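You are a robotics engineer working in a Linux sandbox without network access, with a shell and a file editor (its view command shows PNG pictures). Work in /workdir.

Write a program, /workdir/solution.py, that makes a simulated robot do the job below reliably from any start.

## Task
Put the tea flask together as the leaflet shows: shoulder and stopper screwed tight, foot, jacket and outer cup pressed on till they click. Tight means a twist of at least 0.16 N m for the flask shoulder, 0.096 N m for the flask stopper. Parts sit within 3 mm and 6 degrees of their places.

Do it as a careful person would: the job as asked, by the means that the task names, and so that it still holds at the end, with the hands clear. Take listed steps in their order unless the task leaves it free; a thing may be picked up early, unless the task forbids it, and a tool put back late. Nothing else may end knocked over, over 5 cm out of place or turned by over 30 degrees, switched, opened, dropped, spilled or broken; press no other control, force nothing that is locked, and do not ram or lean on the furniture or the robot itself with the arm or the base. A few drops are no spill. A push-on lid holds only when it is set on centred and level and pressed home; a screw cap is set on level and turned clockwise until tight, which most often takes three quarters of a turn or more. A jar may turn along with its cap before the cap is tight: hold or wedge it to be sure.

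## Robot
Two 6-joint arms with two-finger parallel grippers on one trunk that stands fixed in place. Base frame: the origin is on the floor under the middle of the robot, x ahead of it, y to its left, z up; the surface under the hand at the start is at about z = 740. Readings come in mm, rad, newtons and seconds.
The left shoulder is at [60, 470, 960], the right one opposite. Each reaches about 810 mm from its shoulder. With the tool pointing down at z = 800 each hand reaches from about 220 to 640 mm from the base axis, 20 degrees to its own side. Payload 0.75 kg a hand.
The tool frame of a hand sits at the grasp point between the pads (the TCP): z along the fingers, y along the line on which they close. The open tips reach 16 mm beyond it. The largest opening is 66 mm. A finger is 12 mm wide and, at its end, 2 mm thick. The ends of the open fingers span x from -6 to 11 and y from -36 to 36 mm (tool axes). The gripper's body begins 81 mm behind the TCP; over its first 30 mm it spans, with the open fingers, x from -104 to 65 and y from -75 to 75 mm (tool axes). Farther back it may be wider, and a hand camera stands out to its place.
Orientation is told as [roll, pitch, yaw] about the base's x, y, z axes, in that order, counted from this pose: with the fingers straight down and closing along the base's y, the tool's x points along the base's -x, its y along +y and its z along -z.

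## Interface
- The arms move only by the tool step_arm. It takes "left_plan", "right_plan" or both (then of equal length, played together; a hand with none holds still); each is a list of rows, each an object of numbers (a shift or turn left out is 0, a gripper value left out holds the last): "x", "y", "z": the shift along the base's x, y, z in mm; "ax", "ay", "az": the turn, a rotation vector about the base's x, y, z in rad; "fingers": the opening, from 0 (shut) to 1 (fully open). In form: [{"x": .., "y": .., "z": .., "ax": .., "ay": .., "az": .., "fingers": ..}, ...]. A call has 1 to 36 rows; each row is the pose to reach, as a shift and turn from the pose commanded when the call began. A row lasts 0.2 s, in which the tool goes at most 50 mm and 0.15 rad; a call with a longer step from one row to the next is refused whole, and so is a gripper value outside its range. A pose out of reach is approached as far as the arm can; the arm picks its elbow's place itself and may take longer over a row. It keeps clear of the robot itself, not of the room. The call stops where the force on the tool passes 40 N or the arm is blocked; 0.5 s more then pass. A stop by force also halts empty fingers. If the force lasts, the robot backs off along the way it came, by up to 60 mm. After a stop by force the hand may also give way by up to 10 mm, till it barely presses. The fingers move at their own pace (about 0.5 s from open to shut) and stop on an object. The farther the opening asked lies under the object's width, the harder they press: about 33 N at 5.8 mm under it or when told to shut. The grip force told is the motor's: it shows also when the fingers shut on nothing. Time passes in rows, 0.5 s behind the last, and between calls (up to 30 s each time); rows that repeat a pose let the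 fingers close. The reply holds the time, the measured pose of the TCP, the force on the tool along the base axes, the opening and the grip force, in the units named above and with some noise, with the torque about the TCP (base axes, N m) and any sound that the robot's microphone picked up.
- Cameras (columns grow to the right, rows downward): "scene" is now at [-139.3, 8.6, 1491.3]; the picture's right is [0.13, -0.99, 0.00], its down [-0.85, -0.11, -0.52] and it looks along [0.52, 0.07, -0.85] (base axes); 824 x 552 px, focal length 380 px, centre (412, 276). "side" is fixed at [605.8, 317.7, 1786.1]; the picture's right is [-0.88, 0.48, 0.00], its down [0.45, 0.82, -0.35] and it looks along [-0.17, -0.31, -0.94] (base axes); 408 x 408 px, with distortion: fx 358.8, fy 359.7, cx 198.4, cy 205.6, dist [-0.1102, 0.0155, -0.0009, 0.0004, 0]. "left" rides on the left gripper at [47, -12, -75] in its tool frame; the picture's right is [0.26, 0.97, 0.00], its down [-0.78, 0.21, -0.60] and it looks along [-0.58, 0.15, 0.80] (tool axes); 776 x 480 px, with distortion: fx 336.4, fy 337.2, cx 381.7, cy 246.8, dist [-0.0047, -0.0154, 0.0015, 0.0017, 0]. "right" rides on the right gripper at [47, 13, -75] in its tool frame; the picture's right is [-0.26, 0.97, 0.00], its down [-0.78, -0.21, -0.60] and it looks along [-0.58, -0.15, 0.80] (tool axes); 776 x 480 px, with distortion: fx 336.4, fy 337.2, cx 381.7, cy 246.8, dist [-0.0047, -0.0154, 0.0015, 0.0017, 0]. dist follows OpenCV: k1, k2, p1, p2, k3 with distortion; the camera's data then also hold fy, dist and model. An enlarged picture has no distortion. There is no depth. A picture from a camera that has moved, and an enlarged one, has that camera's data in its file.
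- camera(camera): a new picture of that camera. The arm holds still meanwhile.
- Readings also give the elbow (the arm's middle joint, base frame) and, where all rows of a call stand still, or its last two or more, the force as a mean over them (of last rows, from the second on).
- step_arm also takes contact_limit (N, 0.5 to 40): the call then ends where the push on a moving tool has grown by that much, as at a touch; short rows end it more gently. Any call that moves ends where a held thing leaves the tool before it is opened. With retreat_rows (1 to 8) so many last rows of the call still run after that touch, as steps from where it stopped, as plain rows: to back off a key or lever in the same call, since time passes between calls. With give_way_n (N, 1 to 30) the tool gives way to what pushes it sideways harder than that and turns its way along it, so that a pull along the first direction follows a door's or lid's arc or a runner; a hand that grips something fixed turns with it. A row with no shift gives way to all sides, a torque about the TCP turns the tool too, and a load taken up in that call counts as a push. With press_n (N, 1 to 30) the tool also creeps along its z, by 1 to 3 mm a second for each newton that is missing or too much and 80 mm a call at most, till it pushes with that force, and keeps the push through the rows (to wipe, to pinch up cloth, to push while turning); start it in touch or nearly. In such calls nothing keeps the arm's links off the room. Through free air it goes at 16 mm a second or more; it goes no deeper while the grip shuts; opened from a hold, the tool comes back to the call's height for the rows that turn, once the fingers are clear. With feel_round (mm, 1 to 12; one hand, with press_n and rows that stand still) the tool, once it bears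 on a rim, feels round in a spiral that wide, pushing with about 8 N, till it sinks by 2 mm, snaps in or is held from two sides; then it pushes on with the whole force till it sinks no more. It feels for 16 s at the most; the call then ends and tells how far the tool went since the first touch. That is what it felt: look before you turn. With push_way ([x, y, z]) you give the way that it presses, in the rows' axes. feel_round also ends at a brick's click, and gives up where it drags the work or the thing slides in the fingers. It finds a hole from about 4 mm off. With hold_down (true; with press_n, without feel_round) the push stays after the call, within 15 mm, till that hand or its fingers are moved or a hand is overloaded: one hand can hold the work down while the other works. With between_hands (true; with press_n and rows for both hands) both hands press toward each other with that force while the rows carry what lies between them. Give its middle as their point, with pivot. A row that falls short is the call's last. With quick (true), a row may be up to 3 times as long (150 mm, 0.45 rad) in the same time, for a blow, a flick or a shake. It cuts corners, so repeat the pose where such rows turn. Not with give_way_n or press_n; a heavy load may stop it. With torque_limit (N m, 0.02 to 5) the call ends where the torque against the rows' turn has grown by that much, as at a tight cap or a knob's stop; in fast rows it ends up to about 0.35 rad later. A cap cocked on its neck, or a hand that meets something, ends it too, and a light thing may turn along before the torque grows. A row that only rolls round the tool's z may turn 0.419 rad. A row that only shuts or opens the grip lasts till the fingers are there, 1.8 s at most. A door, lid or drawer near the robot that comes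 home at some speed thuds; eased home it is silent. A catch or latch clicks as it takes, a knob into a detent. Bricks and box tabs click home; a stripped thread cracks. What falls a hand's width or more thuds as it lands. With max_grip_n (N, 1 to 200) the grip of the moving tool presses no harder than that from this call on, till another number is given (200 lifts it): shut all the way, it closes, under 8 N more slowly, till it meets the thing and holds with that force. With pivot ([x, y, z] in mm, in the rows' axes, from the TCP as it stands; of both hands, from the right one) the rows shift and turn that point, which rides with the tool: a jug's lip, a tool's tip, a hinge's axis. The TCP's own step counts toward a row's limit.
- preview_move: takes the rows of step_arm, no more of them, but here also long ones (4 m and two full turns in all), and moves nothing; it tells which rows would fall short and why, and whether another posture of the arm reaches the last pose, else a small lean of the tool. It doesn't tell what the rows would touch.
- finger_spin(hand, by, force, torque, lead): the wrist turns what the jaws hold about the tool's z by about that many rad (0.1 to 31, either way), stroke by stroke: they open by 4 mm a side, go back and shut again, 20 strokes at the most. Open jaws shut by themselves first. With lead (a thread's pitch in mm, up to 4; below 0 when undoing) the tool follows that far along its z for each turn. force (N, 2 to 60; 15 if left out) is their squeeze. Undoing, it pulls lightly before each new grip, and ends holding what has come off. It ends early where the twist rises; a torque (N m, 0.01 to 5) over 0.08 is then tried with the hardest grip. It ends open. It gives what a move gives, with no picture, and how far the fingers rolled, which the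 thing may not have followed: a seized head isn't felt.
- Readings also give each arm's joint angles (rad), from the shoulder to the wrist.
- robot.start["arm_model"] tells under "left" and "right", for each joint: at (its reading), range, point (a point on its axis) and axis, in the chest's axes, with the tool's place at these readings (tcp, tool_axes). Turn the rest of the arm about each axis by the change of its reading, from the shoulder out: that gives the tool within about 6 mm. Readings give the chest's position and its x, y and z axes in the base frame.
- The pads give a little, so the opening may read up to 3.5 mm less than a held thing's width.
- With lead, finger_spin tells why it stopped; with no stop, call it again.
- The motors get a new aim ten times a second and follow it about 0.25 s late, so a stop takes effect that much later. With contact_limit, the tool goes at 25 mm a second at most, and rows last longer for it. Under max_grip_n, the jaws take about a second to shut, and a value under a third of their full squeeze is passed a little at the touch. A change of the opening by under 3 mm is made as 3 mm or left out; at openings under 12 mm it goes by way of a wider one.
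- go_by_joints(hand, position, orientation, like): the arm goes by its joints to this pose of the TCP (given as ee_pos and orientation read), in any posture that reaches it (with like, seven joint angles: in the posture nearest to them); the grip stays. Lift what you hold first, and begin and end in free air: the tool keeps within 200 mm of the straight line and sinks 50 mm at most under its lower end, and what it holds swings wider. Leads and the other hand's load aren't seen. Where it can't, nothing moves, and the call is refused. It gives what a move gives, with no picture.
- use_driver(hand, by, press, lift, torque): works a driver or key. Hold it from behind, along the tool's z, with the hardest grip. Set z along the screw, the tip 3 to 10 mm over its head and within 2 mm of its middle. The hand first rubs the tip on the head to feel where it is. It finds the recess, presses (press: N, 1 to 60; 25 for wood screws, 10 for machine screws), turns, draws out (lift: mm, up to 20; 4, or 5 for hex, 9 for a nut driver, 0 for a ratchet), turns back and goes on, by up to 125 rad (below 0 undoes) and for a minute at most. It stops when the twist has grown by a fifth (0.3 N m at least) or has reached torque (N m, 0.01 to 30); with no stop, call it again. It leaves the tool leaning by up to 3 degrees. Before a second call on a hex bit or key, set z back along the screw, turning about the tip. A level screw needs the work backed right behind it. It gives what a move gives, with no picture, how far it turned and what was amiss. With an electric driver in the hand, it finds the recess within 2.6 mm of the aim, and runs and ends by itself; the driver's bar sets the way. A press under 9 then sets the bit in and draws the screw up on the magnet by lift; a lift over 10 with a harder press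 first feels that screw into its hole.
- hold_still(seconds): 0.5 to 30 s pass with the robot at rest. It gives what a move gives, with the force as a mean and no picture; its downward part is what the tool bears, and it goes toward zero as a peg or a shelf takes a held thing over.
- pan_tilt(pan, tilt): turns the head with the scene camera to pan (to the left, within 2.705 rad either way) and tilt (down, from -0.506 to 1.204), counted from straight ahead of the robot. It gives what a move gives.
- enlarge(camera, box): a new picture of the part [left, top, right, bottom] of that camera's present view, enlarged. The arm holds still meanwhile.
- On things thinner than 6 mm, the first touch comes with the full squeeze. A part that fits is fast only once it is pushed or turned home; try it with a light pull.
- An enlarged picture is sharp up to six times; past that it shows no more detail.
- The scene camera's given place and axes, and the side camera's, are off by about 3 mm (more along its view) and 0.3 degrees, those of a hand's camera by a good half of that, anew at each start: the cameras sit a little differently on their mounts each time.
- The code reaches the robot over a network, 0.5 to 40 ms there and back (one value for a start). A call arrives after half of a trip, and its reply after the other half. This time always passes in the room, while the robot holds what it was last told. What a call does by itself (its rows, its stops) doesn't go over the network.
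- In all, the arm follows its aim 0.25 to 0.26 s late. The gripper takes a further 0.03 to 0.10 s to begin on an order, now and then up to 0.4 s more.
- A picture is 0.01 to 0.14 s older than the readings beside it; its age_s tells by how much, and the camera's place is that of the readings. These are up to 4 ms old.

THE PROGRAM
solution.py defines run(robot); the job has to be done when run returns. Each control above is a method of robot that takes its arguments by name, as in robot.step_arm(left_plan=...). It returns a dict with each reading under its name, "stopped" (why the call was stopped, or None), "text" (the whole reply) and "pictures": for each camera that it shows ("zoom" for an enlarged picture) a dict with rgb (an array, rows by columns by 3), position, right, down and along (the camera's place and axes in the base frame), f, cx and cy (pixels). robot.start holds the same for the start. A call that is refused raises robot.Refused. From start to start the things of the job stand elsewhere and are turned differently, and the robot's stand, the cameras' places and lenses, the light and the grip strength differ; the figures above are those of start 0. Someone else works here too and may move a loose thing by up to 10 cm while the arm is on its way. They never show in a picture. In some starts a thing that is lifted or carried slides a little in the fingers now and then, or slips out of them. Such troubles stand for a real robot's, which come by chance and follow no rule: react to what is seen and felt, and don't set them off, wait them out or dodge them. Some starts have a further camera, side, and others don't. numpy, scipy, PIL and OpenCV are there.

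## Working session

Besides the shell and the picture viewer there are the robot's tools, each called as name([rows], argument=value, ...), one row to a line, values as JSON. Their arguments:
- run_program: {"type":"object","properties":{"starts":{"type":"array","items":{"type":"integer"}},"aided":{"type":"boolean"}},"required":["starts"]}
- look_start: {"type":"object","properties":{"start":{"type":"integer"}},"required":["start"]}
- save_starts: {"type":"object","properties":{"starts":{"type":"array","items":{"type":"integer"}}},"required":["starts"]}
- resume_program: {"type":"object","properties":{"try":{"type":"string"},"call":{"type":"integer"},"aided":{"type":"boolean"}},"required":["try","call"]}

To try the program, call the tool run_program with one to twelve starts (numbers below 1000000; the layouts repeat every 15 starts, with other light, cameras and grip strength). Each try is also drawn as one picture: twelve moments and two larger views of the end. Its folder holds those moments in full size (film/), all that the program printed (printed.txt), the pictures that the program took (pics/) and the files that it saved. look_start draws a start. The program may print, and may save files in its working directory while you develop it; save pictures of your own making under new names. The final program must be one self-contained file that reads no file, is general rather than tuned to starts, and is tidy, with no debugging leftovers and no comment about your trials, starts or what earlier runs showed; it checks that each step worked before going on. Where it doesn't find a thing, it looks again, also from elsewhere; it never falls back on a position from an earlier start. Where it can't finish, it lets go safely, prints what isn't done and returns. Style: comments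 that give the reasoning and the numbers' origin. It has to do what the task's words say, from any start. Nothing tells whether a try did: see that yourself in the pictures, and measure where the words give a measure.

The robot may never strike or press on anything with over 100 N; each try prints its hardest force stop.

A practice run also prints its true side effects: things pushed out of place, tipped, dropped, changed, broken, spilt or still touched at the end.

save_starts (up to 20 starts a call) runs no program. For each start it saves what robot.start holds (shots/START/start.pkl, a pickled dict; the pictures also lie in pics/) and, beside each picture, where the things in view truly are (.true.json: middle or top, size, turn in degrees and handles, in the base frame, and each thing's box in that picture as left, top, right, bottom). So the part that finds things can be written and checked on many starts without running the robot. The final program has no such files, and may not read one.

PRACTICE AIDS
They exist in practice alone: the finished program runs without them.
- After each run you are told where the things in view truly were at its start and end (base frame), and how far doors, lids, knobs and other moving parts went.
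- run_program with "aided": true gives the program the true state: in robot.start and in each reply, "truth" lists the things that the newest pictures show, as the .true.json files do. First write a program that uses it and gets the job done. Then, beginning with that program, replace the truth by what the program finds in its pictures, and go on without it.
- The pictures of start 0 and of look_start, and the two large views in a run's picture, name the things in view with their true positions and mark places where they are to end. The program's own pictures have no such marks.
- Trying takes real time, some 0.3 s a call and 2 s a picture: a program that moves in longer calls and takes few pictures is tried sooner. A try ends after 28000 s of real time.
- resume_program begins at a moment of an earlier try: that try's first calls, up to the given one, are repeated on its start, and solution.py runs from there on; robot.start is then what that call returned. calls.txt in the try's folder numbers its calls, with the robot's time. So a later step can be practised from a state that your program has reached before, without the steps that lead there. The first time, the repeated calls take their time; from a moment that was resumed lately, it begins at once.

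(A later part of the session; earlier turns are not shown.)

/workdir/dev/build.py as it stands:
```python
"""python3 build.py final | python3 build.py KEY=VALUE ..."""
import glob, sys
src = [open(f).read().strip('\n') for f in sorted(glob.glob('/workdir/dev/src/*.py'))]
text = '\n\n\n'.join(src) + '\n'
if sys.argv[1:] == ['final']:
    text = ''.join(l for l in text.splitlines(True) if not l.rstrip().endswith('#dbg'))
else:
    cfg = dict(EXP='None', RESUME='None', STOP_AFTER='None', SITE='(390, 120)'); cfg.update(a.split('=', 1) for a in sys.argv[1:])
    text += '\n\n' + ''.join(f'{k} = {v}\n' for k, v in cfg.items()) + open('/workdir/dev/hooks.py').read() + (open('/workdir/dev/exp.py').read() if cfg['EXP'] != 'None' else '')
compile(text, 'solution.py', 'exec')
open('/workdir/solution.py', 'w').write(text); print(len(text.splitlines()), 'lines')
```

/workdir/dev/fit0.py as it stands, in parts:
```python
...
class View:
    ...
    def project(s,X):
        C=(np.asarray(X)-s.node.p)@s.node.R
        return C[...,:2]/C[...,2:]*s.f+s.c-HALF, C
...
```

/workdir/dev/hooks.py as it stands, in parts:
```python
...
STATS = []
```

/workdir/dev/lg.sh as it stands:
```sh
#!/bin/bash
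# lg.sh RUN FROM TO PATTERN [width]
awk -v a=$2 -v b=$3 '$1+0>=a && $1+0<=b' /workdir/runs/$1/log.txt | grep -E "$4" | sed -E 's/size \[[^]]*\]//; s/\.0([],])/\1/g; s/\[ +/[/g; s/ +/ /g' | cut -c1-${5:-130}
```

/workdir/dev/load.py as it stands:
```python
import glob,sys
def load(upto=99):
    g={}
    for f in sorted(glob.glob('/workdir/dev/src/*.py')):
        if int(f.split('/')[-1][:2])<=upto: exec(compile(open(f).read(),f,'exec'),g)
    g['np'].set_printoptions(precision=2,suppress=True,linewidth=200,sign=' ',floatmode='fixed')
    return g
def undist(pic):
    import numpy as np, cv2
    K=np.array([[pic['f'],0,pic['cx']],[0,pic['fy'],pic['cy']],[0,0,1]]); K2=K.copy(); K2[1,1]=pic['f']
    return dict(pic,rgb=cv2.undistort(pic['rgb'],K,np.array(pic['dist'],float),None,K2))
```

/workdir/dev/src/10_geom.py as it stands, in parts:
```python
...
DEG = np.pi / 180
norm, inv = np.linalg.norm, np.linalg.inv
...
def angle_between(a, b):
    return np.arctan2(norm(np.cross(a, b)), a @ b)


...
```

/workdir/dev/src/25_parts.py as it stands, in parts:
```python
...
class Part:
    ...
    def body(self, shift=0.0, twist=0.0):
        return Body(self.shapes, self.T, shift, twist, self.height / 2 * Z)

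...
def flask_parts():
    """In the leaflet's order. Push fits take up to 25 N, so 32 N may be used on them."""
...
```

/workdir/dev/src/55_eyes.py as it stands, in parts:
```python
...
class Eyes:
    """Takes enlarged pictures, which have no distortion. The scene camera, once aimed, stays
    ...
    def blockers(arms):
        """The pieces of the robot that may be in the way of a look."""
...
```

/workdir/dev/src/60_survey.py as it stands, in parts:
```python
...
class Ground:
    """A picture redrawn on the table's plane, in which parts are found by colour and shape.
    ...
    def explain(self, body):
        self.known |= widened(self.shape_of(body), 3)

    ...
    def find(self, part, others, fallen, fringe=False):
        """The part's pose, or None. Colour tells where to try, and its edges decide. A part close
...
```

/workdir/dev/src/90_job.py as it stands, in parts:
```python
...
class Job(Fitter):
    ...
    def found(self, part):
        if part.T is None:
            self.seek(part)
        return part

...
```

```bash
cd /workdir/dev; cat tsv.py; cat hooks.py | head -70; ls /workdir/runs/030_start2 | tr '\n' ' '; ./lg.sh 030_start2 0 9999 "INJECT|TROUBLE|found cushion|found foot" 170
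```

```text
from off import *
import sys,time
fs=[f for f in sorted(glob.glob('/workdir/runs/02[89]*/overview18.pkl'))][int(sys.argv[1])::2]
for f in fs:
    d=pickle.load(open(f,'rb')); v=View(d); v.blockers=Eyes.blockers([]); t0=time.time()
    g=Ground(v); found=[]; o=[]; parts=sorted(flask_parts(),key=lambda p:-p.radius*p.height); E=[]
    for p in parts:
        T=g.find(p,found,False)
        if T is None: T=g.find(p,found,True); o.append(p.name+':2')
        if T is None: T=g.find(p,found,False,True); o.append(p.name+':3')
        if T is None: o.append('MISSING'); continue
        p.T=T; found.append(p.body()); g.explain(found[-1]); t=d['truth'].get(dbg.TRUE[p.name])
        if t:
            E.append(norm(p.centre-t['centre']))
            if E[-1]>16 or angle_between(p.axis,dbg.true_pose(t,p.height)[:3,2])>0.15: o.append(f'BAD {p.name} {E[-1]:.0f}')
    l,w=g.obstacles()
    for p in parts:
        for a in ((True,False),(False,True)):
            T=g.find(p,found,*a)
            if T is not None: o.append(f'FALSE {p.name} {a} {T[:2,3].round()}')
    print(f.split('/')[3],f'{max(E+[0]):.0f}',len(l),o,f'{time.time()-t0:.0f}s',flush=True)
import os, pickle, sys, time, re
sys.path.insert(0, '/workdir/dev')
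import dbg as _dbg
np.set_printoptions(precision=2, suppress=True, linewidth=250, floatmode='fixed')
OFFLINE = False; CALLS = [0]; LAST = {}; T0 = time.time(); SEEN = {}
class Spy:
    def __init__(self, robot):
        self.r, self.start, self.Refused = robot, robot.start, robot.Refused
        for t in robot.start.get('truth', []): SEEN[t['name']] = t
        if not OFFLINE: pickle.dump(dict(robot.start, pictures={}), open('start.pkl', 'wb'))
    def __getattr__(self, name):
        def call(**kw):
            CALLS[0] += 1
            reply = getattr(self.r, name)(**kw)
            for t in reply.get('truth', []): SEEN[t['name']] = t
            if not OFFLINE:
                slim = dict(reply, pictures={k: dict(p, rgb=cv2.imencode('.png', p['rgb'], [16, 1])[1]) for k, p in reply.get('pictures', {}).items() if name in ('camera', 'enlarge')})
                with open('replies.pkl', 'ab') as f: pickle.dump((CALLS[0], name, kw, slim), f)
            LAST['t'] = reply.get('t', LAST.get('t'))
            s = sounds(reply.get('text', ''))
            if s or reply.get('stopped'): log('  !!', name, s, reply.get('stopped'))
            return reply
        return call
def sounds(text):
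    return [l for l in text.split('\n') if l and not re.match(r'(t:|left_|right_|chest|head pan|left joints|right joints|stops so far|stopped in|taken|enlarged|[0-9.]+ times)', l) and 'picture' not in l]
def log(*a):
    print(CALLS[0], *[f'{x:.2f}' if isinstance(x, (float, np.floating)) else x for x in a], flush=True, file=sys.stdout if OFFLINE else open('log.txt', 'a'))
def show(tag, views, bodies, others=()):
    os.makedirs('o', exist_ok=True)
    ims = [_dbg.overlay(v, bodies, others) for v in views]
    ims = [np.pad(i, ((0, max(552 - i.shape[0], 0)), (0, 0), (0, 0))) for i in ims]
    cv2.imwrite(f"o/{CALLS[0]:04d}_{tag.replace(' ', '_')}.jpg", np.hstack(ims)[..., ::-1], [1, 88])
def keep_overview(v):
    if not OFFLINE: pickle.dump(dict(rgb=v.rgb, f=v.f, cx=v.origin[0] + .5, cy=v.origin[1] + .5, position=v.T[:3, 3], right=v.T[:3, 0], down=v.T[:3, 1], along=v.T[:3, 2], truth=SEEN), open(f'overview{CALLS[0]}.pkl', 'wb'))
def checkpoint(job, tag):
    b = job.bench
    S = dict(arms=[{k: (v.name if k == 'held' and v else v) for k, v in a.__dict__.items() if k != 'robot'} for a in job.arms],
             parts={p.name: p.T for p in b.parts}, built=[p.name for p in b.built], lumps=[carried(l.T, l.half * np.array([(1, 1, 0), (1, -1, 0), (-1, 1, 0), (-1, -1, 0)])) for l in b.lumps],
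             walls=None if b.walls is None else b.walls.data, eyes=(job.eyes.lenses, job.eyes.mounts), chosen=b.chosen, calls=CALLS[0], watching=job.watching)
    if not OFFLINE: pickle.dump(S, open(f"ck_{tag.replace(' ', '_')}.pkl", 'wb'))
    log('==== checkpoint', tag, f"sim {LAST.get('t')} real {time.time() - T0:.0f} cpu {time.process_time():.0f}")
def restore(job):
    if not RESUME: return False
    S = pickle.load(open(RESUME, 'rb')); b = job.bench
    for a, d in zip(job.arms, S['arms']):
        a.__dict__.update(d); a.held = a.held and b[a.held]
    for p in b.parts: p.T = S['parts'][p.name]
    b.built = [b[n] for n in S['built']]
    for p in b.built: p.T[2, 3] = TABLE + p.seat
    pass; b.lumps = [Lump(l, 25) for l in S['lumps']]; b.walls = None if S['walls'] is None else cKDTree(S['walls'])
    job.eyes = Eyes.__new__(Eyes); job.eyes.robot, job.eyes.arms = job.robot, job.arms; job.eyes.lenses, job.eyes.mounts = S['eyes']
    b.chosen = S.get('chosen'); CALLS[0] = S['calls']; job.watching = S['watching']
    return True
def true(part):
    t = SEEN.get(_dbg.TRUE[part.name])
    return "" if not t else f"TRUE {t['centre']} size {t['size']} tilt {t['tilt']} yaw {t['yaw']} z {t['foot_top_z']}"
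def trace(arm, was, path, touching):
    if OFFLINE: return
    with open('trace.pkl', 'ab') as f: pickle.dump(dict(call=CALLS[0], arm=arm.name, side0=was[0], side=arm.side, q0=was[1], aim0=path[0], aim=path[-1], q=arm.q, lag=arm.read - arm.order, touching=touching, n=len(path)), f)
STATS = []
calls.txt ck_boot.pkl ck_cushion.pkl ck_foot.pkl film.png log.txt o overview133.pkl overview18.pkl overview254.pkl overview284.pkl overview301.pkl overview319.pkl overview337.pkl overview355.pkl overview375.pkl overview96.pkl printed.txt solution.py start.pkl trace.pkl 18 found foot (array([471.92, 113.53, 755.00]), array([-0.00, -0.00, 1.00])) TRUE [475, 110, 755] tilt 0 yaw 80.0 z [740, 770]
18 found cushion (array([686.79, 234.04, 752.00]), array([0.00, 0.00, 1.00])) TRUE [691, 231, 752] tilt 0 yaw -152.0 z [740, 764]
84 TROUBLE foot the foot is not where it was
96 found foot (array([541.43, 135.46, 755.00]), array([-0.00, -0.00, 1.00])) TRUE [545, 132, 755] tilt 0 yaw 80.0 z [740, 770]
120 INJECT foot [428.41 139.66 792.32] [-0.00 -0.01 1.00]
121 TROUBLE foot injected: the held thing left the tool
133 found foot (array([426.07, 137.27, 755.00]), array([-0.00, -0.00, 1.00])) TRUE [429, 134, 755] tilt 0 yaw 31.0 z [740, 770]
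240 INJECT cushion [363.38 189.35 856.40] [0.00 -0.00 1.00]
241 TROUBLE cushion injected: the held thing left the tool
254 found cushion (array([387.19, 197.96, 752.00]), array([-0.00, -0.00, 1.00])) TRUE [365, 186, 786] tilt 0 yaw -102.0 z [774, 798]
268 TROUBLE cushion the fingers missed the cushion
284 found cushion (array([456.02, 184.74, 752.00]), array([0.00, 0.00, 1.00])) TRUE [453, 180, 759] tilt 90 yaw -67.0 z [732, 786]
289 TROUBLE cushion the cushion is not where it was
307 TROUBLE cushion the cushion is not where it was
325 TROUBLE cushion the cushion is not where it was
343 TROUBLE cushion the cushion is not where it was
363 TROUBLE cushion the cushion is not where it was
384 TROUBLE cushion the cushion is not where it was
```

```bash
cd /workdir/dev; cat src/30_vision.py
```

```text
# ------------------------------------------------------------------ vision


class Unknown:
    """A pose to be fitted. It stays near its first value by the given spreads: of its middle
    (mm) and of its turn about it (rad), along the base axes. A spread of 0 holds it fixed."""

    def __init__(self, T, shift=0.0, twist=0.0, middle=(0, 0, 0)):
        self.T, self.first, self.middle = T, T, np.array(middle, float)
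        self.spread = np.r_[np.broadcast_to(shift, 3), np.broadcast_to(twist, 3)] + 1e-5

    @property
    def centre(self):
        return carried(self.T, self.middle)

    def offset(self):
        return np.r_[self.centre - carried(self.first, self.middle),
                     turn_vector(self.T[:3, :3] @ self.first[:3, :3].T)]

    def nudge(self, by):
        self.T = shifted(turned(self.T, turn(by[3:]), self.centre), by[:3])


class Body(Unknown):
    """Shapes that move as one."""

    def __init__(self, shapes, T, shift=0.0, twist=0.0, middle=(0, 0, 0)):
        super().__init__(T, shift, twist, middle)
        self.shapes = shapes

    def hides(self, points, eye):
        back = inv(self.T)
        points, eye = carried(back, points), carried(back, eye)
        hidden = np.zeros(len(points), bool)
        for shape in self.shapes:
            hidden[~hidden] = shape.hides(points[~hidden], eye)
        return hidden


def camera_pose(picture):
    axes = np.array([picture['right'], picture['down'], picture['along']], float).T
    return pose(picture['position'], Rotation.from_matrix(axes).as_matrix())


class View(Unknown):
    """A picture without distortion and the pose of its camera. A hand's camera carries that
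    hand along: a body whose pose is given in the camera's frame."""

    def __init__(self, picture, T=None, shift=0.0, twist=0.0, hand=None):
        super().__init__(camera_pose(picture) if T is None else T, shift, twist)
        self.hand, self.blockers = hand, []
        self.rgb, self.f = picture['rgb'], picture['f']
        self.size = np.array(self.rgb.shape[1::-1])
        self.origin = np.array([picture['cx'], picture['cy']]) - 0.5
        # The root evens out the contrast of edges between dark and between light things.
        self.image = 20 * np.sqrt(cv2.GaussianBlur(self.rgb.astype('f4'), (0, 0), 0.8) + 8)
        self.edge_maps = None

    def project(self, points):
        """Pixels and depths."""
        C = carried(inv(self.T), points)
        return self.origin + self.f * C[..., :2] / np.maximum(C[..., 2:], 1), C[..., 2]

    def rays(self, pixels):
        pixels = np.atleast_2d(pixels)
        return np.c_[(pixels - self.origin) / self.f, np.ones(len(pixels))] @ self.T[:3, :3].T

    def pulls(self, points, directions):
        """How far each point's pixel goes along its direction as the point moves."""
        pixels, depths = self.project(points)
        inward = ((pixels - self.origin) * directions).sum(1)
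        return np.c_[self.f * directions, -inward] / depths[:, None] @ self.T[:3, :3].T

    def edges_of(self, body, others=(), spacing=5):
        """The body's edges that should show: points, pixels, unit normals, outline or not."""
        eye = self.T[:3, 3]
        step = spacing * max(self.project(body.centre)[1], 40) / self.f
        parts = [shape.edges(carried(inv(body.T), eye), step) for shape in body.shapes]
        P, tangents, normals, outline = map(np.concatenate, zip(*parts))
        P, R = carried(body.T, P), body.T[:3, :3]
        pixels, depths = self.project(P)
        keep = (depths > 15) & (pixels > 4).all(1) & (pixels < self.size - 5).all(1)
        lifted = P + 0.08 * normals @ R.T
        blockers = [body] + [other for other in [*others, *self.blockers] if other is not body]
        if self.hand:
            blockers.append(Body(self.hand.shapes, self.T @ self.hand.T))
        for blocker in blockers:
            keep[keep] = ~blocker.hides(lifted[keep], eye)
        along = self.project(P[keep] + 0.1 * tangents[keep] @ R.T)[0] - pixels[keep]
        across = along[:, ::-1] * [1, -1] / (norm(along, axis=1, keepdims=True) + 1e-12)
        return P[keep], pixels[keep], across, outline[keep]

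    def match(self, pixels, across, blur):
        """The distance from each pixel to the picture's edges across it, averaged over the
        four strongest by strength and nearness (within about blur pixels), and a weight."""
        steps = np.arange(-int(3 * blur) - 3, int(3 * blur) + 4.)
        strip = 0
        for aside in (-2, 0, 2):
            grid = ((pixels + aside * across[:, ::-1] * [1, -1])[:, None]
                    + steps[:, None] * across[:, None]).astype('f4')
            strip = strip + cv2.remap(self.image, grid, None, cv2.INTER_LINEAR,
                                      borderMode=cv2.BORDER_REPLICATE) / 3
        slope = norm(strip[:, 2:] - strip[:, :-2], axis=2) / 2
        a, b, c = slope[:, :-2], slope[:, 1:-1], slope[:, 2:]
        # Highlights and shadows have broad slopes: an edge counts for what it stands out from those.
        broad = cv2.morphologyEx(slope, cv2.MORPH_OPEN, np.ones((1, 9)))[:, 1:-1]
        peaks = np.where((b >= a) & (b > c), b - 0.6 * broad, 0)
        best = np.argsort(-peaks, 1)[:, :4]
        where = np.take_along_axis(steps[2:-2] + (a - c) / 2 / np.minimum(a - 2 * b + c, -1e-6), best, 1)
        strength = np.take_along_axis(peaks, best, 1)
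        # Grain stands out by about 1, the faintest true edges by 4.
        weights = strength ** 3 / (strength ** 3 + 4.0 ** 3) * np.exp(-0.5 * (where / blur) ** 2)
        total = weights.sum(1)
        return (weights * where).sum(1) / (total + 1e-12), total / (total + 0.15)

    def likeness(self, body, others, moves):
        """How well (0 to 1) the body's outline lies on the picture's edges after each of the
        moves (in pixels), or None if too little of it shows. Works at half size, with the
        edges sorted into 8 directions."""
        _, pixels, across, outline = self.edges_of(body, others, 8)
        if outline.sum() < 10:
            return None
        if self.edge_maps is None:
            small = cv2.resize(self.image, None, fx=.5, fy=.5, interpolation=cv2.INTER_AREA)
            gx, gy = cv2.Sobel(small, -1, 1, 0) / 8, cv2.Sobel(small, -1, 0, 1) / 8
            slopes = [norm(gx * np.float32(np.cos(a)) + gy * np.float32(np.sin(a)), axis=2)
                      for a in np.arange(8) * np.pi / 8]
            clear = [cv2.morphologyEx(np.maximum(slopes[k] - slopes[k - 4] - 1, 0), cv2.MORPH_TOPHAT, np.ones((5, 5)))
                     for k in range(8)]
            self.edge_maps = [cv2.GaussianBlur(cv2.dilate(c / (c + 5), np.ones((3, 3))), (0, 0), 1.2)
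                              for c in clear]
        moves = np.round(moves / 2).astype(int).clip(-200, 200)
        span = np.abs(moves).max()
        maps = [np.pad(m, span, constant_values=0.2) for m in self.edge_maps]
        total = np.zeros((2 * span + 1, 2 * span + 1), 'f4')
        directions = np.round(bearing(across[outline].T) * 8 / np.pi).astype(int) % 8
        for (u, v), k in zip((pixels[outline] / 2).astype(int), directions):
            total += maps[k][v:v + 2 * span + 1, u:u + 2 * span + 1]
        return total[moves[:, 1] + span, moves[:, 0] + span] / outline.sum()

    def support(self, body, others=()):
        """The share of the body's visible outline that lies on edges, and its number of points."""
        _, pixels, across, outline = self.edges_of(body, others)
        if outline.sum() < 10:
            return 0.0, 0
        return float(self.match(pixels[outline], across[outline], 1.0)[1].mean() / 0.86), int(outline.sum())


def adjust(unknowns, sightings):
    """One Gauss-Newton step. A sighting is a view, a body, points of the body, directions in
    the picture, how far the points should go along them, and weights."""
    slots = {id(u): slice(6 * i, 6 * i + 6) for i, u in enumerate(unknowns)}
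    firmness = np.concatenate([u.spread for u in unknowns]) ** -2.0
    H, g = np.diag(firmness), -firmness * np.concatenate([u.offset() for u in unknowns])
    for view, body, points, directions, misses, weights in sightings:
        pulls, J = view.pulls(points, directions), np.zeros((len(points), len(g)))
        for unknown, sign in ((body, 1), (view, -1)):
            if id(unknown) in slots:
                J[:, slots[id(unknown)]] = sign * np.c_[pulls, np.cross(points - unknown.centre, pulls)]
        H += J.T @ (J * weights[:, None])
        g += J.T @ (weights * misses)
    step = np.linalg.solve(H, g)
    for unknown in unknowns:
        unknown.nudge(step[slots[id(unknown)]])


def fit(views, bodies, blockers=(), blurs=(6, 4, 3, 2, 1.4, 1, 1)):
    """Lays the bodies' edges on the pictures', matching them ever more narrowly."""
    for blur in blurs:
        sightings = []
        for view, body in itertools.product(views, bodies):
            points, pixels, across, outline = view.edges_of(body, [*bodies, *blockers])
            if len(points) >= 5:
                misses, weights = view.match(pixels, across, blur)
                sightings.append((view, body, points, across, misses,
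                                  weights * np.where(outline, 1, 0.4) / (2 * blur) ** 2))
        adjust([*views, *bodies], sightings)


def likely_shifts(views, body, others, reaches):
    """The shifts, at most three, that lay the body best on the pictures. The reaches are
    vectors that say how far it may be off, either way."""
    steps = [np.linspace(-1, 1, 2 * int(norm(reach) / (0.5 * len(reaches))) + 1) for reach in reaches]
    shares = np.stack(np.meshgrid(*steps), -1).reshape(-1, len(reaches))
    shifts, scores, moves = shares @ reaches, [], []
    for view in views:
        move = view.project(body.centre + shifts)[0] - view.project(body.centre)[0]
        score = view.likeness(body, others, move)
        if score is not None:
            scores, moves = scores + [score], moves + [move]
    if not scores:
        return [np.zeros(3)]
    score, moves, found = np.mean(scores, 0) - 0.04 * (shares ** 2).sum(1), np.hstack(moves), []
    worth_trying = score.max() - 0.15
    while len(found) < 3 and score.max() > worth_trying:
        best = score.argmax()
        found.append(shifts[best])
        score[norm(moves - moves[best], axis=1) < 11] = -1
    return found


def try_places(views, bodies, others, steps):
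    """Fits from each likely place of the steps in turn, and keeps the best support."""
    everything = [*bodies, *others]
    if not steps:
        fit(views, bodies, others)
        supports = np.array([view.support(body, everything) for view in views for body in bodies])
        # A highlight may pass for the outline of something farther off: an unlikely camera counts against a fit.
        surprise = sum(((view.offset() / view.spread) ** 2).sum() for view in views)
        return np.average(supports[:, 0], weights=np.sqrt(supports[:, 1]) + 1e-9) - min(0.004 * surprise, 0.15)
    (body, stray, reaches), unknowns = steps[0], [*views, *bodies]
    looked_at, start, outcomes = views if stray is body else [stray], [u.T for u in unknowns], []
    for shift in likely_shifts(looked_at, body, everything, reaches):
        if stray is body:
            body.T = shifted(body.T, shift)
        else:
            move = stray.project(body.centre + shift)[0] - stray.project(body.centre)[0]
            adjust([stray], [(stray, body, np.tile(body.centre, (2, 1)), np.eye(2), move, np.ones(2))])
        if steps[1:]:
            fit(looked_at, [body], everything, (6, 4, 2))
        outcomes.append((try_places(views, bodies, others, steps[1:]), [u.T for u in unknowns]))
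        for unknown, T in zip(unknowns, start):
            unknown.T = T
        if outcomes[-1][0] > 0.9:
            break
    support, poses = max(outcomes, key=lambda outcome: outcome[0])
    for unknown, T in zip(unknowns, poses):
        unknown.T = T
    return support


def search(views, bodies, others, steps):
    """A fit from afar; gives its support. Each step names a body, what is out of place (the body
    or a view), and by how much it may be. Thin parts have edges side by side, and a fit may
    settle on the wrong ones, so a doubtful fit is made again: from the best pose so far and from
    the expected one in turn, shaken a little."""
    expected = [(unknown, unknown.T) for unknown in [*views, *bodies]]
    support, dice = try_places(views, bodies, others, steps), np.random.default_rng(0)
    for attempt, enough in enumerate([0.93] + 9 * [0.87] + 6 * [0.78]):
        if not 0.35 < support < enough:
            break
        best = [(unknown, unknown.T) for unknown in [*views, *bodies]]
        for unknown, T in best if attempt % 2 else expected:
            unknown.T = T
        for body, stray, _ in steps if attempt else []:
            if stray is body:
                body.nudge(0.3 * body.spread * dice.normal(size=6))
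            else:
                pixel = stray.project(body.centre)[0]
                stray.nudge(0.6 * stray.spread * dice.normal(size=6))
                back = turn_onto(unit(stray.rays(pixel)[0]), unit(body.centre - stray.centre))
                stray.T = turned(stray.T, back, stray.centre)
        shaken = try_places(views, bodies, others, [])
        if shaken > support + 0.01:
            support = shaken
        else:
            for unknown, T in best:
                unknown.T = T
    return support


def sideways(view, reach):
    return reach * view.T[:3, :2].T


def on_table(reach):
    return reach * np.array([X, Y])
```

```bash
cd /workdir/dev; python3 build.py; cat off.py | head -30; cat > tfa.py <<'E'
from off import *
import sys,time
fs=[f'/workdir/runs/030_start{a}/overview{b}.pkl' for a,b in [(2,284),(2,301),(3,55),(3,261),(3,331),(3,402),(3,428),(3,526),(3,553),(3,595),(3,685),(0,53),(0,141),(0,205)]][int(sys.argv[1])::2]
V=len(sys.argv)>2
for f in fs:
    d=pickle.load(open(f,'rb')); v=View(d); v.blockers=Eyes.blockers([]); t0=time.time()
    g=Ground(v); found=[]; o=[]; parts=sorted(flask_parts(),key=lambda p:-p.radius*p.height); E=[]
    print(f.split('/',3)[3])
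    for p in parts:
        STATS.clear(); t=d['truth'].get(dbg.TRUE[p.name])
        T=g.find(p,found,True)
        if T is None: print('  MISSING',p.name,t and (t['centre'],t['tilt']),sorted(STATS,key=lambda s:-s[1])[:1]); continue
        p.T=T; found.append(p.body()); g.explain(found[-1])
        if t:
            e=norm(p.centre-t['centre']); tilt=angle_between(p.axis,Z)/DEG; bad=e>16 or abs(tilt-t['tilt'])>10
            if bad or (V and t['tilt']>10 and not p.long):
                by={}
                for s in sorted(STATS,key=lambda s:-s[1]): by.setdefault(round(s[5][2]),s[1:4])
                print('  ','BAD' if bad else 'ok ',p.name,f'e {e:.0f} tilt {tilt:.0f}/{t["tilt"]}',by,flush=True)
E
(python3 tfa.py 0 v > /tmp/a0.txt 2>&1 &  python3 tfa.py 1 v > /tmp/a1.txt 2>&1; wait); cat /tmp/a0.txt /tmp/a1.txt | cut -c1-190
```

```text
2297 lines
"""Offline: the program's globals with a job restored from a checkpoint."""
import glob, pickle, subprocess
from load import load
G=load(); G.update(EXP=None,RESUME=None,STOP_AFTER=None,SITE=(390,120)); exec(open('/workdir/dev/hooks.py').read(),G); G['OFFLINE']=True; globals().update(G); import dbg
class Fake:
    Refused=Exception
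    def __init__(s,n=0): s.start=pickle.load(open(f'/workdir/shots/{n}/start.pkl','rb'))
def job_at(run,tag):
    G['RESUME']=glob.glob(f'/workdir/runs/{run}*/ck_{tag}.pkl')[0]
    return Job(Fake())
def traces(run):
    out=[]
    with open(glob.glob(f'/workdir/runs/{run}*/trace.pkl')[0],'rb') as f:
        while True:
            try: out.append(pickle.load(f))
            except EOFError: return out
def replies(run):
    out={}
    with open(glob.glob(f'/workdir/runs/{run}*/replies.pkl')[0],'rb') as f:
        while True:
            try: r=pickle.load(f); out[r[0]]=r[1:]
            except EOFError: return out
def unpack(reply):
    return dict(reply,pictures={k:dict(p,rgb=cv2.imdecode(p['rgb'],1)) for k,p in reply['pictures'].items()})
class End(BaseException): pass
class Replay:
    """Gives back the recorded replies; stops where the program asks for something else."""
    class Refused(Exception): pass
    def __init__(s,run,stop=1e9):
        s.rec=replies(run); s.stop=stop; d=glob.glob(f'/workdir/runs/{run}*')[0]
030_start2/overview284.pkl
   BAD loop e 20 tilt 0/0 {1: (54.15, 0.99, 0.85)}
   ok  cushion e 4 tilt 90/90 {0: (16.93, 1.0, 0.9), 1: (13.96, 0.85, 0.87), -1: (10.51, 0.91, 0.87)}
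  MISSING boot ([359.0, 163.0, 746.0], 0) []
030_start3/overview55.pkl
   ok  outer cup e 3 tilt 90/90 {0: (17.74, 0.96, 0.62), 1: (-1.93, 0.5, 0.53), -1: (-3.74, 0.45, 0.55)}
   BAD strainer e 199 tilt 90/0 {0: (2.42, 0.67, 0.51)}
   BAD loop e 19 tilt 0/0 {1: (53.05, 1.0, 0.85)}
030_start3/overview331.pkl
   ok  outer cup e 4 tilt 180/180 {-1: (11.86, 0.86, 0.57), 1: (11.77, 0.86, 0.57), 0: (8.71, 0.84, 0.57)}
  MISSING inner cup ([407.0, -106.0, 764.0], 0) [('inner cup', -0.23, 0.54, 0.59, array([ 448.00,  200.00,  763.00]), array([-0.00, -0.00,  1.00]))]
  MISSING strainer ([551.0, 16.0, 767.0], 0) [('strainer', 1.94, 0.62, 0.49, array([ 640.00,  186.00,  756.00]), array([-0.11, -0.99,  0.00]))]
   BAD loop e 19 tilt 0/0 {1: (53.12, 1.0, 0.85)}
   BAD cushion e 2 tilt 0/178 {1: (21.79, 0.98, 0.88), -1: (13.53, 0.98, 0.88), 0: (9.11, 0.84, 0.87)}
030_start3/overview428.pkl
   BAD outer cup e 2 tilt 0/180 {1: (12.36, 0.88, 0.57), -1: (11.96, 0.86, 0.57), 0: (8.74, 0.84, 0.57)}
  MISSING inner cup ([407.0, -106.0, 764.0], 0) []
  MISSING strainer ([551.0, 16.0, 767.0], 0) [('strainer', 1.71, 0.63, 0.5, array([ 641.00,  191.00,  756.00]), array([ 0.50, -0.87, -0.00]))]
   BAD loop e 19 tilt 0/0 {1: (53.2, 1.0, 0.85)}
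   BAD stopper e 180 tilt 91/0 {0: (8.5, 0.96, 0.56), 1: (1.72, 0.64, 0.41), -1: (1.23, 0.63, 0.42)}
   BAD cushion e 2 tilt 0/178 {1: (21.75, 0.99, 0.88), -1: (13.51, 0.98, 0.88), 0: (8.96, 0.84, 0.87)}
030_start3/overview553.pkl
   BAD outer cup e 2 tilt 0/180 {1: (12.39, 0.88, 0.57), -1: (12.06, 0.86, 0.57), 0: (8.74, 0.84, 0.57)}
  MISSING inner cup ([407.0, -106.0, 764.0], 0) []
   BAD strainer e 195 tilt 90/0 {0: (2.84, 0.69, 0.51)}
   BAD loop e 19 tilt 0/0 {1: (52.73, 1.0, 0.85)}
   BAD stopper e 169 tilt 91/0 {0: (8.55, 0.97, 0.56), 1: (1.77, 0.64, 0.4), -1: (1.49, 0.65, 0.41)}
   BAD cushion e 2 tilt 0/178 {1: (21.81, 0.99, 0.88), -1: (13.54, 0.98, 0.88), 0: (8.97, 0.84, 0.87)}
030_start3/overview685.pkl
   BAD outer cup e 26 tilt 0/180 {1: (13.73, 0.92, 0.59), -1: (13.48, 0.9, 0.58), 0: (9.34, 0.86, 0.59)}
  MISSING inner cup ([407.0, -106.0, 764.0], 0) []
  MISSING strainer ([551.0, 16.0, 767.0], 0) [('strainer', 2.26, 0.66, 0.5, array([ 645.00,  186.00,  756.00]), array([ 0.14,  0.99, -0.00]))]
   BAD loop e 19 tilt 0/0 {1: (53.01, 1.0, 0.85)}
   BAD stopper e 169 tilt 91/0 {0: (8.49, 0.97, 0.55), 1: (1.55, 0.63, 0.4), -1: (1.24, 0.63, 0.4)}
   BAD cushion e 2 tilt 0/178 {1: (21.65, 0.98, 0.87), -1: (13.46, 0.98, 0.87), 0: (9.1, 0.84, 0.87)}
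030_start0/overview141.pkl
  MISSING inner cup ([280.0, 88.0, 763.0], 180) []
   ok  cushion e 9 tilt 90/90 {0: (16.49, 1.0, 0.86), 1: (8.09, 0.74, 0.84), -1: (8.02, 0.85, 0.84)}
030_start2/overview301.pkl
   BAD loop e 20 tilt 0/0 {1: (54.13, 0.99, 0.85)}
   ok  cushion e 4 tilt 90/90 {0: (16.92, 1.0, 0.9), 1: (14.3, 0.85, 0.87), -1: (10.5, 0.91, 0.87)}
  MISSING boot ([359.0, 163.0, 746.0], 0) []
030_start3/overview261.pkl
   BAD outer cup e 2 tilt 0/180 {1: (11.87, 0.87, 0.57), -1: (11.84, 0.86, 0.57), 0: (8.74, 0.84, 0.57)}
   BAD strainer e 197 tilt 90/0 {0: (2.49, 0.67, 0.53)}
   BAD loop e 19 tilt 0/0 {1: (53.06, 1.0, 0.85)}
   ok  cushion e 1 tilt 90/90 {0: (16.2, 1.0, 0.9), 1: (13.02, 0.83, 0.87), -1: (9.46, 0.88, 0.86)}
030_start3/overview402.pkl
   BAD outer cup e 2 tilt 0/180 {1: (12.22, 0.88, 0.57), -1: (11.83, 0.86, 0.57), 0: (8.97, 0.85, 0.57)}
  MISSING inner cup ([407.0, -106.0, 764.0], 0) []
   BAD strainer e 199 tilt 90/0 {0: (2.89, 0.69, 0.52)}
   BAD loop e 19 tilt 0/0 {1: (53.03, 1.0, 0.85)}
   BAD stopper e 173 tilt 91/0 {0: (8.08, 0.95, 0.55), 1: (3.01, 0.71, 0.41), -1: (1.67, 0.66, 0.41)}
   BAD cushion e 2 tilt 0/178 {1: (21.75, 0.99, 0.88), -1: (13.51, 0.98, 0.88), 0: (9.22, 0.85, 0.87)}
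030_start3/overview526.pkl
   BAD outer cup e 2 tilt 0/180 {1: (12.31, 0.88, 0.57), -1: (11.9, 0.86, 0.57), 0: (9.13, 0.85, 0.57)}
  MISSING inner cup ([407.0, -106.0, 764.0], 0) []
  MISSING strainer ([551.0, 16.0, 767.0], 0) [('strainer', 1.81, 0.62, 0.49, array([ 640.00,  186.00,  756.00]), array([-0.11, -0.99,  0.00]))]
   BAD loop e 19 tilt 0/0 {1: (53.16, 1.0, 0.85)}
   BAD stopper e 171 tilt 91/0 {0: (7.94, 0.96, 0.54), 1: (2.09, 0.66, 0.4), -1: (1.49, 0.65, 0.4)}
   BAD cushion e 2 tilt 0/178 {1: (21.73, 0.98, 0.88), -1: (13.5, 0.98, 0.88), 0: (9.2, 0.85, 0.86)}
030_start3/overview595.pkl
   BAD outer cup e 43 tilt 90/180 {0: (23.14, 0.92, 0.89), 1: (-4.06, 0.47, 0.73), -1: (-6.06, 0.43, 0.74)}
  MISSING inner cup ([407.0, -106.0, 764.0], 0) []
  MISSING strainer ([551.0, 16.0, 767.0], 0) [('strainer', 2.12, 0.65, 0.49, array([ 644.00,  189.00,  756.00]), array([ 0.16,  0.99, -0.00]))]
   BAD loop e 19 tilt 0/0 {1: (53.04, 1.0, 0.85)}
   BAD stopper e 169 tilt 91/0 {0: (8.59, 0.97, 0.56), 1: (1.94, 0.65, 0.4), -1: (1.4, 0.64, 0.41)}
   BAD cushion e 2 tilt 0/178 {1: (21.75, 0.98, 0.88), -1: (13.51, 0.98, 0.88), 0: (9.22, 0.84, 0.87)}
030_start0/overview53.pkl
  MISSING inner cup ([452.0, -118.0, 764.0], 90) [('inner cup', -2.42, 0.49, 0.57, array([ 447.00, -116.00,  763.00]), array([-0.00, -0.00,  1.00]))]
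030_start0/overview205.pkl
  MISSING shoulder ([412.0, 93.0, 768.0], 110) [('shoulder', 3.57, 0.6, 0.71, array([ 399.00,   93.00,  769.00]), array([ 0.69, -0.72, -0.01]))]
  MISSING inner cup ([280.0, 88.0, 763.0], 180) []
   BAD cushion e 10 tilt 0/180 {1: (21.15, 1.0, 0.87), -1: (12.86, 1.0, 0.87), 0: (11.9, 0.97, 0.85)}
```

```bash
cd /workdir/runs; for d in 02[2-9]_* 030_*; do [ -f $d/log.txt ] || continue; n=$(grep -n "left the tool" $d/log.txt | grep '!!' | head -3 | cut -d: -f1); for k in $n; do echo "== $d"; tail -n +$k $d/log.txt | grep -E "TROUBLE|found" | head -2 | sed -E 's/size \[[^]]*\]//; s/\.0([],])/\1/g; s/\[ +/[/g; s/ +/ /g; s/array//g' | cut -c1-150; done; done; ls -d 02[2-9]_* 030_* | wc -l; grep -c "has slid" 02[2-9]_*/log.txt 030_*/log.txt | grep -v ":0"
```

```text
== 027_start7
61 TROUBLE boot the left arm was stopped: stopped in row 8 (left hand): the held thing left the tool; the commanded pose is now the measured one
76 found boot (([274.81, 287.99, 746.50]), ([-0.00, -0.00, -1.00])) TRUE [272, 285, 746] tilt 0 yaw 26.0 z [740, 753]
== 028_start20
369 TROUBLE loop the left arm did not get there: stopped in row 7 (left hand): the held thing left the tool; the commanded pose is now the measured on
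381 found loop (([474.15, 260.37, 748.00]), ([0.00, 0.00, 1.00])) TRUE [488, 270, 748] tilt 0 yaw 74.0 z [740, 756]
== 029_start22
165 TROUBLE cushion the left arm did not get there: stopped in row 9 (left hand): the held thing left the tool; the commanded pose is now the measured
177 found cushion None TRUE [351, 149, 772] tilt 0 yaw -102.0 z [760, 784]
== 029_start25
149 TROUBLE liner the left arm did not get there: stopped in row 18 (left hand): the held thing left the tool; the commanded pose is now the measured 
160 found liner (([499.85, 351.91, 762.58]), ([-0.30, 0.95, -0.00])) TRUE [506, 350, 764] tilt 90 yaw -162.0 z [735, 792]
== 029_start41
553 TROUBLE loop the left arm did not get there: stopped in row 8 (left hand): the held thing left the tool; the commanded pose is now the measured on
568 found loop (([312.41, -72.12, 748.00]), ([0.00, 0.00, 1.00])) TRUE [318, -51, 748] tilt 0 yaw 80.0 z [740, 756]
== 030_start42
59 TROUBLE boot the left arm did not get there: stopped in row 7 (left hand): the held thing left the tool; the commanded pose is now the measured one
71 found boot (([597.74, 222.47, 746.50]), ([0.00, 0.00, 1.00])) TRUE [610, 222, 746] tilt 0 yaw -86.0 z [740, 753]
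53
027_start4/log.txt:1
```

```bash
cd /workdir/dev; cat > a_.py <<'E'
from off import *
L=[(3,331,(453,196)),(3,402,(448,196)),(0,53,(452,-118)),(0,141,(280,88)),(0,205,(412,93)),(3,331,(426,617)),(3,331,(338,181)),(3,331,(551,16)),(3,428,(450,17)),(2,284,(453,180))]
ims=[]
for a,b,p in L:
    d=pickle.load(open(f'/workdir/runs/030_start{a}/overview{b}.pkl','rb')); v=View(d)
    u=v.project(np.r_[p,762])[0].astype(int); im=np.pad(d['rgb'],((70,70),(70,70),(0,0)))[u[1]:u[1]+140,u[0]:u[0]+140]
    ims.append(cv2.resize(im,None,fx=1.6,fy=1.6,interpolation=cv2.INTER_CUBIC))
cv2.imwrite('/workdir/pics/a.png',np.vstack([np.hstack(ims[:5]),np.hstack(ims[5:])])[...,::-1])
E
python3 a_.py
```

```text
(no output)
```

View /workdir/pics/a.png

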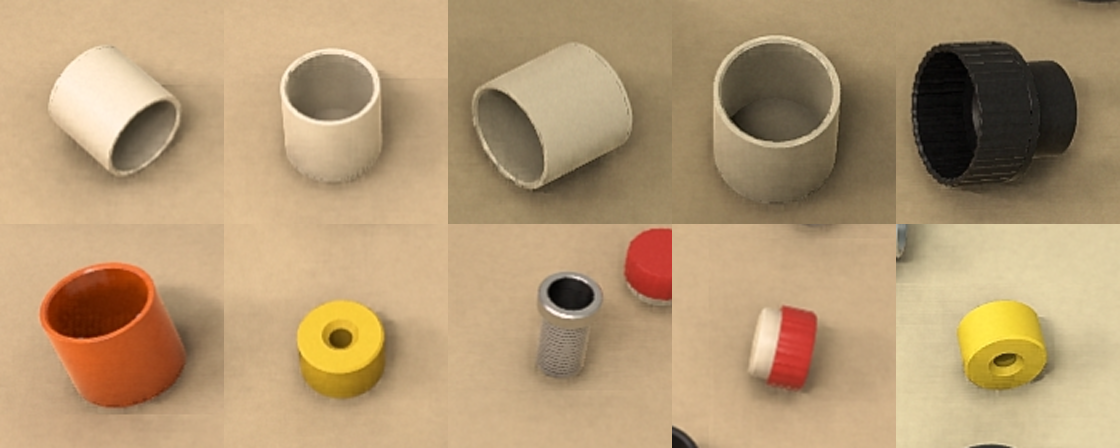

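```bash
cd /workdir/dev; ./lg.sh 030_start3 402 440 "gripped|sight|miss|found stopper" 140 | head -30; ./lg.sh 030_start3 440 830 "gripped stopper" 140
```

```text
406 sight left stopper [2.33 1.14 -9.51] [-3.38 -0.33 -1.05] support 0.87
406 miss 50.52 [1.34 2.12 3.73] 3.33
406 miss 21.52 [1.34 2.12 -25.27] 3.33
408 sight left stopper [2.70 -0.46 -0.19] [-1.58 -0.42 -0.40] support 0.85
408 miss 21.52 [-2.71 2.13 -0.47] 1.40
410 sight left stopper [1.39 0.41 -0.80] [-0.62 -0.18 -0.24] support 0.85
410 miss 21.52 [-0.63 1.87 0.08] 0.78
410 miss 0 [-0.63 1.87 -21.44] 0.78
412 sight left stopper [1.04 -1.43 2.18] [-0.19 -0.17 -0.37] support 0.86
412 miss 0 [-2.14 -0.06 -0.12] 0.44
415 sight left stopper [0.38 -0.35 1.32] [0.40 -0.04 -0.27] support 0.90
415 miss 0 [-0.69 0.20 0.03] 0.48
416 gripped stopper 35.30 31.60
416 TROUBLE stopper the fingers missed the stopper
428 found stopper (array([446.64, 17.60, 758.74]), array([-0.02, 1.00, 0.02])) TRUE [620, -29, 753] tilt 0 yaw 54.0 z [740, 766]
432 sight left stopper [0.69 3.93 -3.32] [-1.72 -0.46 -1.20] support 0.86
432 miss 50.52 [-2.37 -3.29 2.31] 1.42
432 miss 21.52 [-2.37 -3.29 -26.69] 1.42
434 sight left stopper [0.02 -0.02 0.40] [-0.40 -0.00 0.57] support 0.71
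434 miss 21.52 [0.97 -1.07 0.43] 0.68
434 miss 0 [0.97 -1.07 -21.09] 0.68
437 sight left stopper [-0.14 -2.68 0.45] [0.94 0.07 0.34] support 0.73
437 miss 0 [0.99 0.57 0.99] 0.83
438 gripped stopper 37.00 31.60
438 TROUBLE stopper the fingers missed the stopper
467 gripped stopper 35.00 31.60
514 gripped stopper 37.20 31.60
541 gripped stopper 37.20 31.60
811 gripped stopper 36.40 38.40
```

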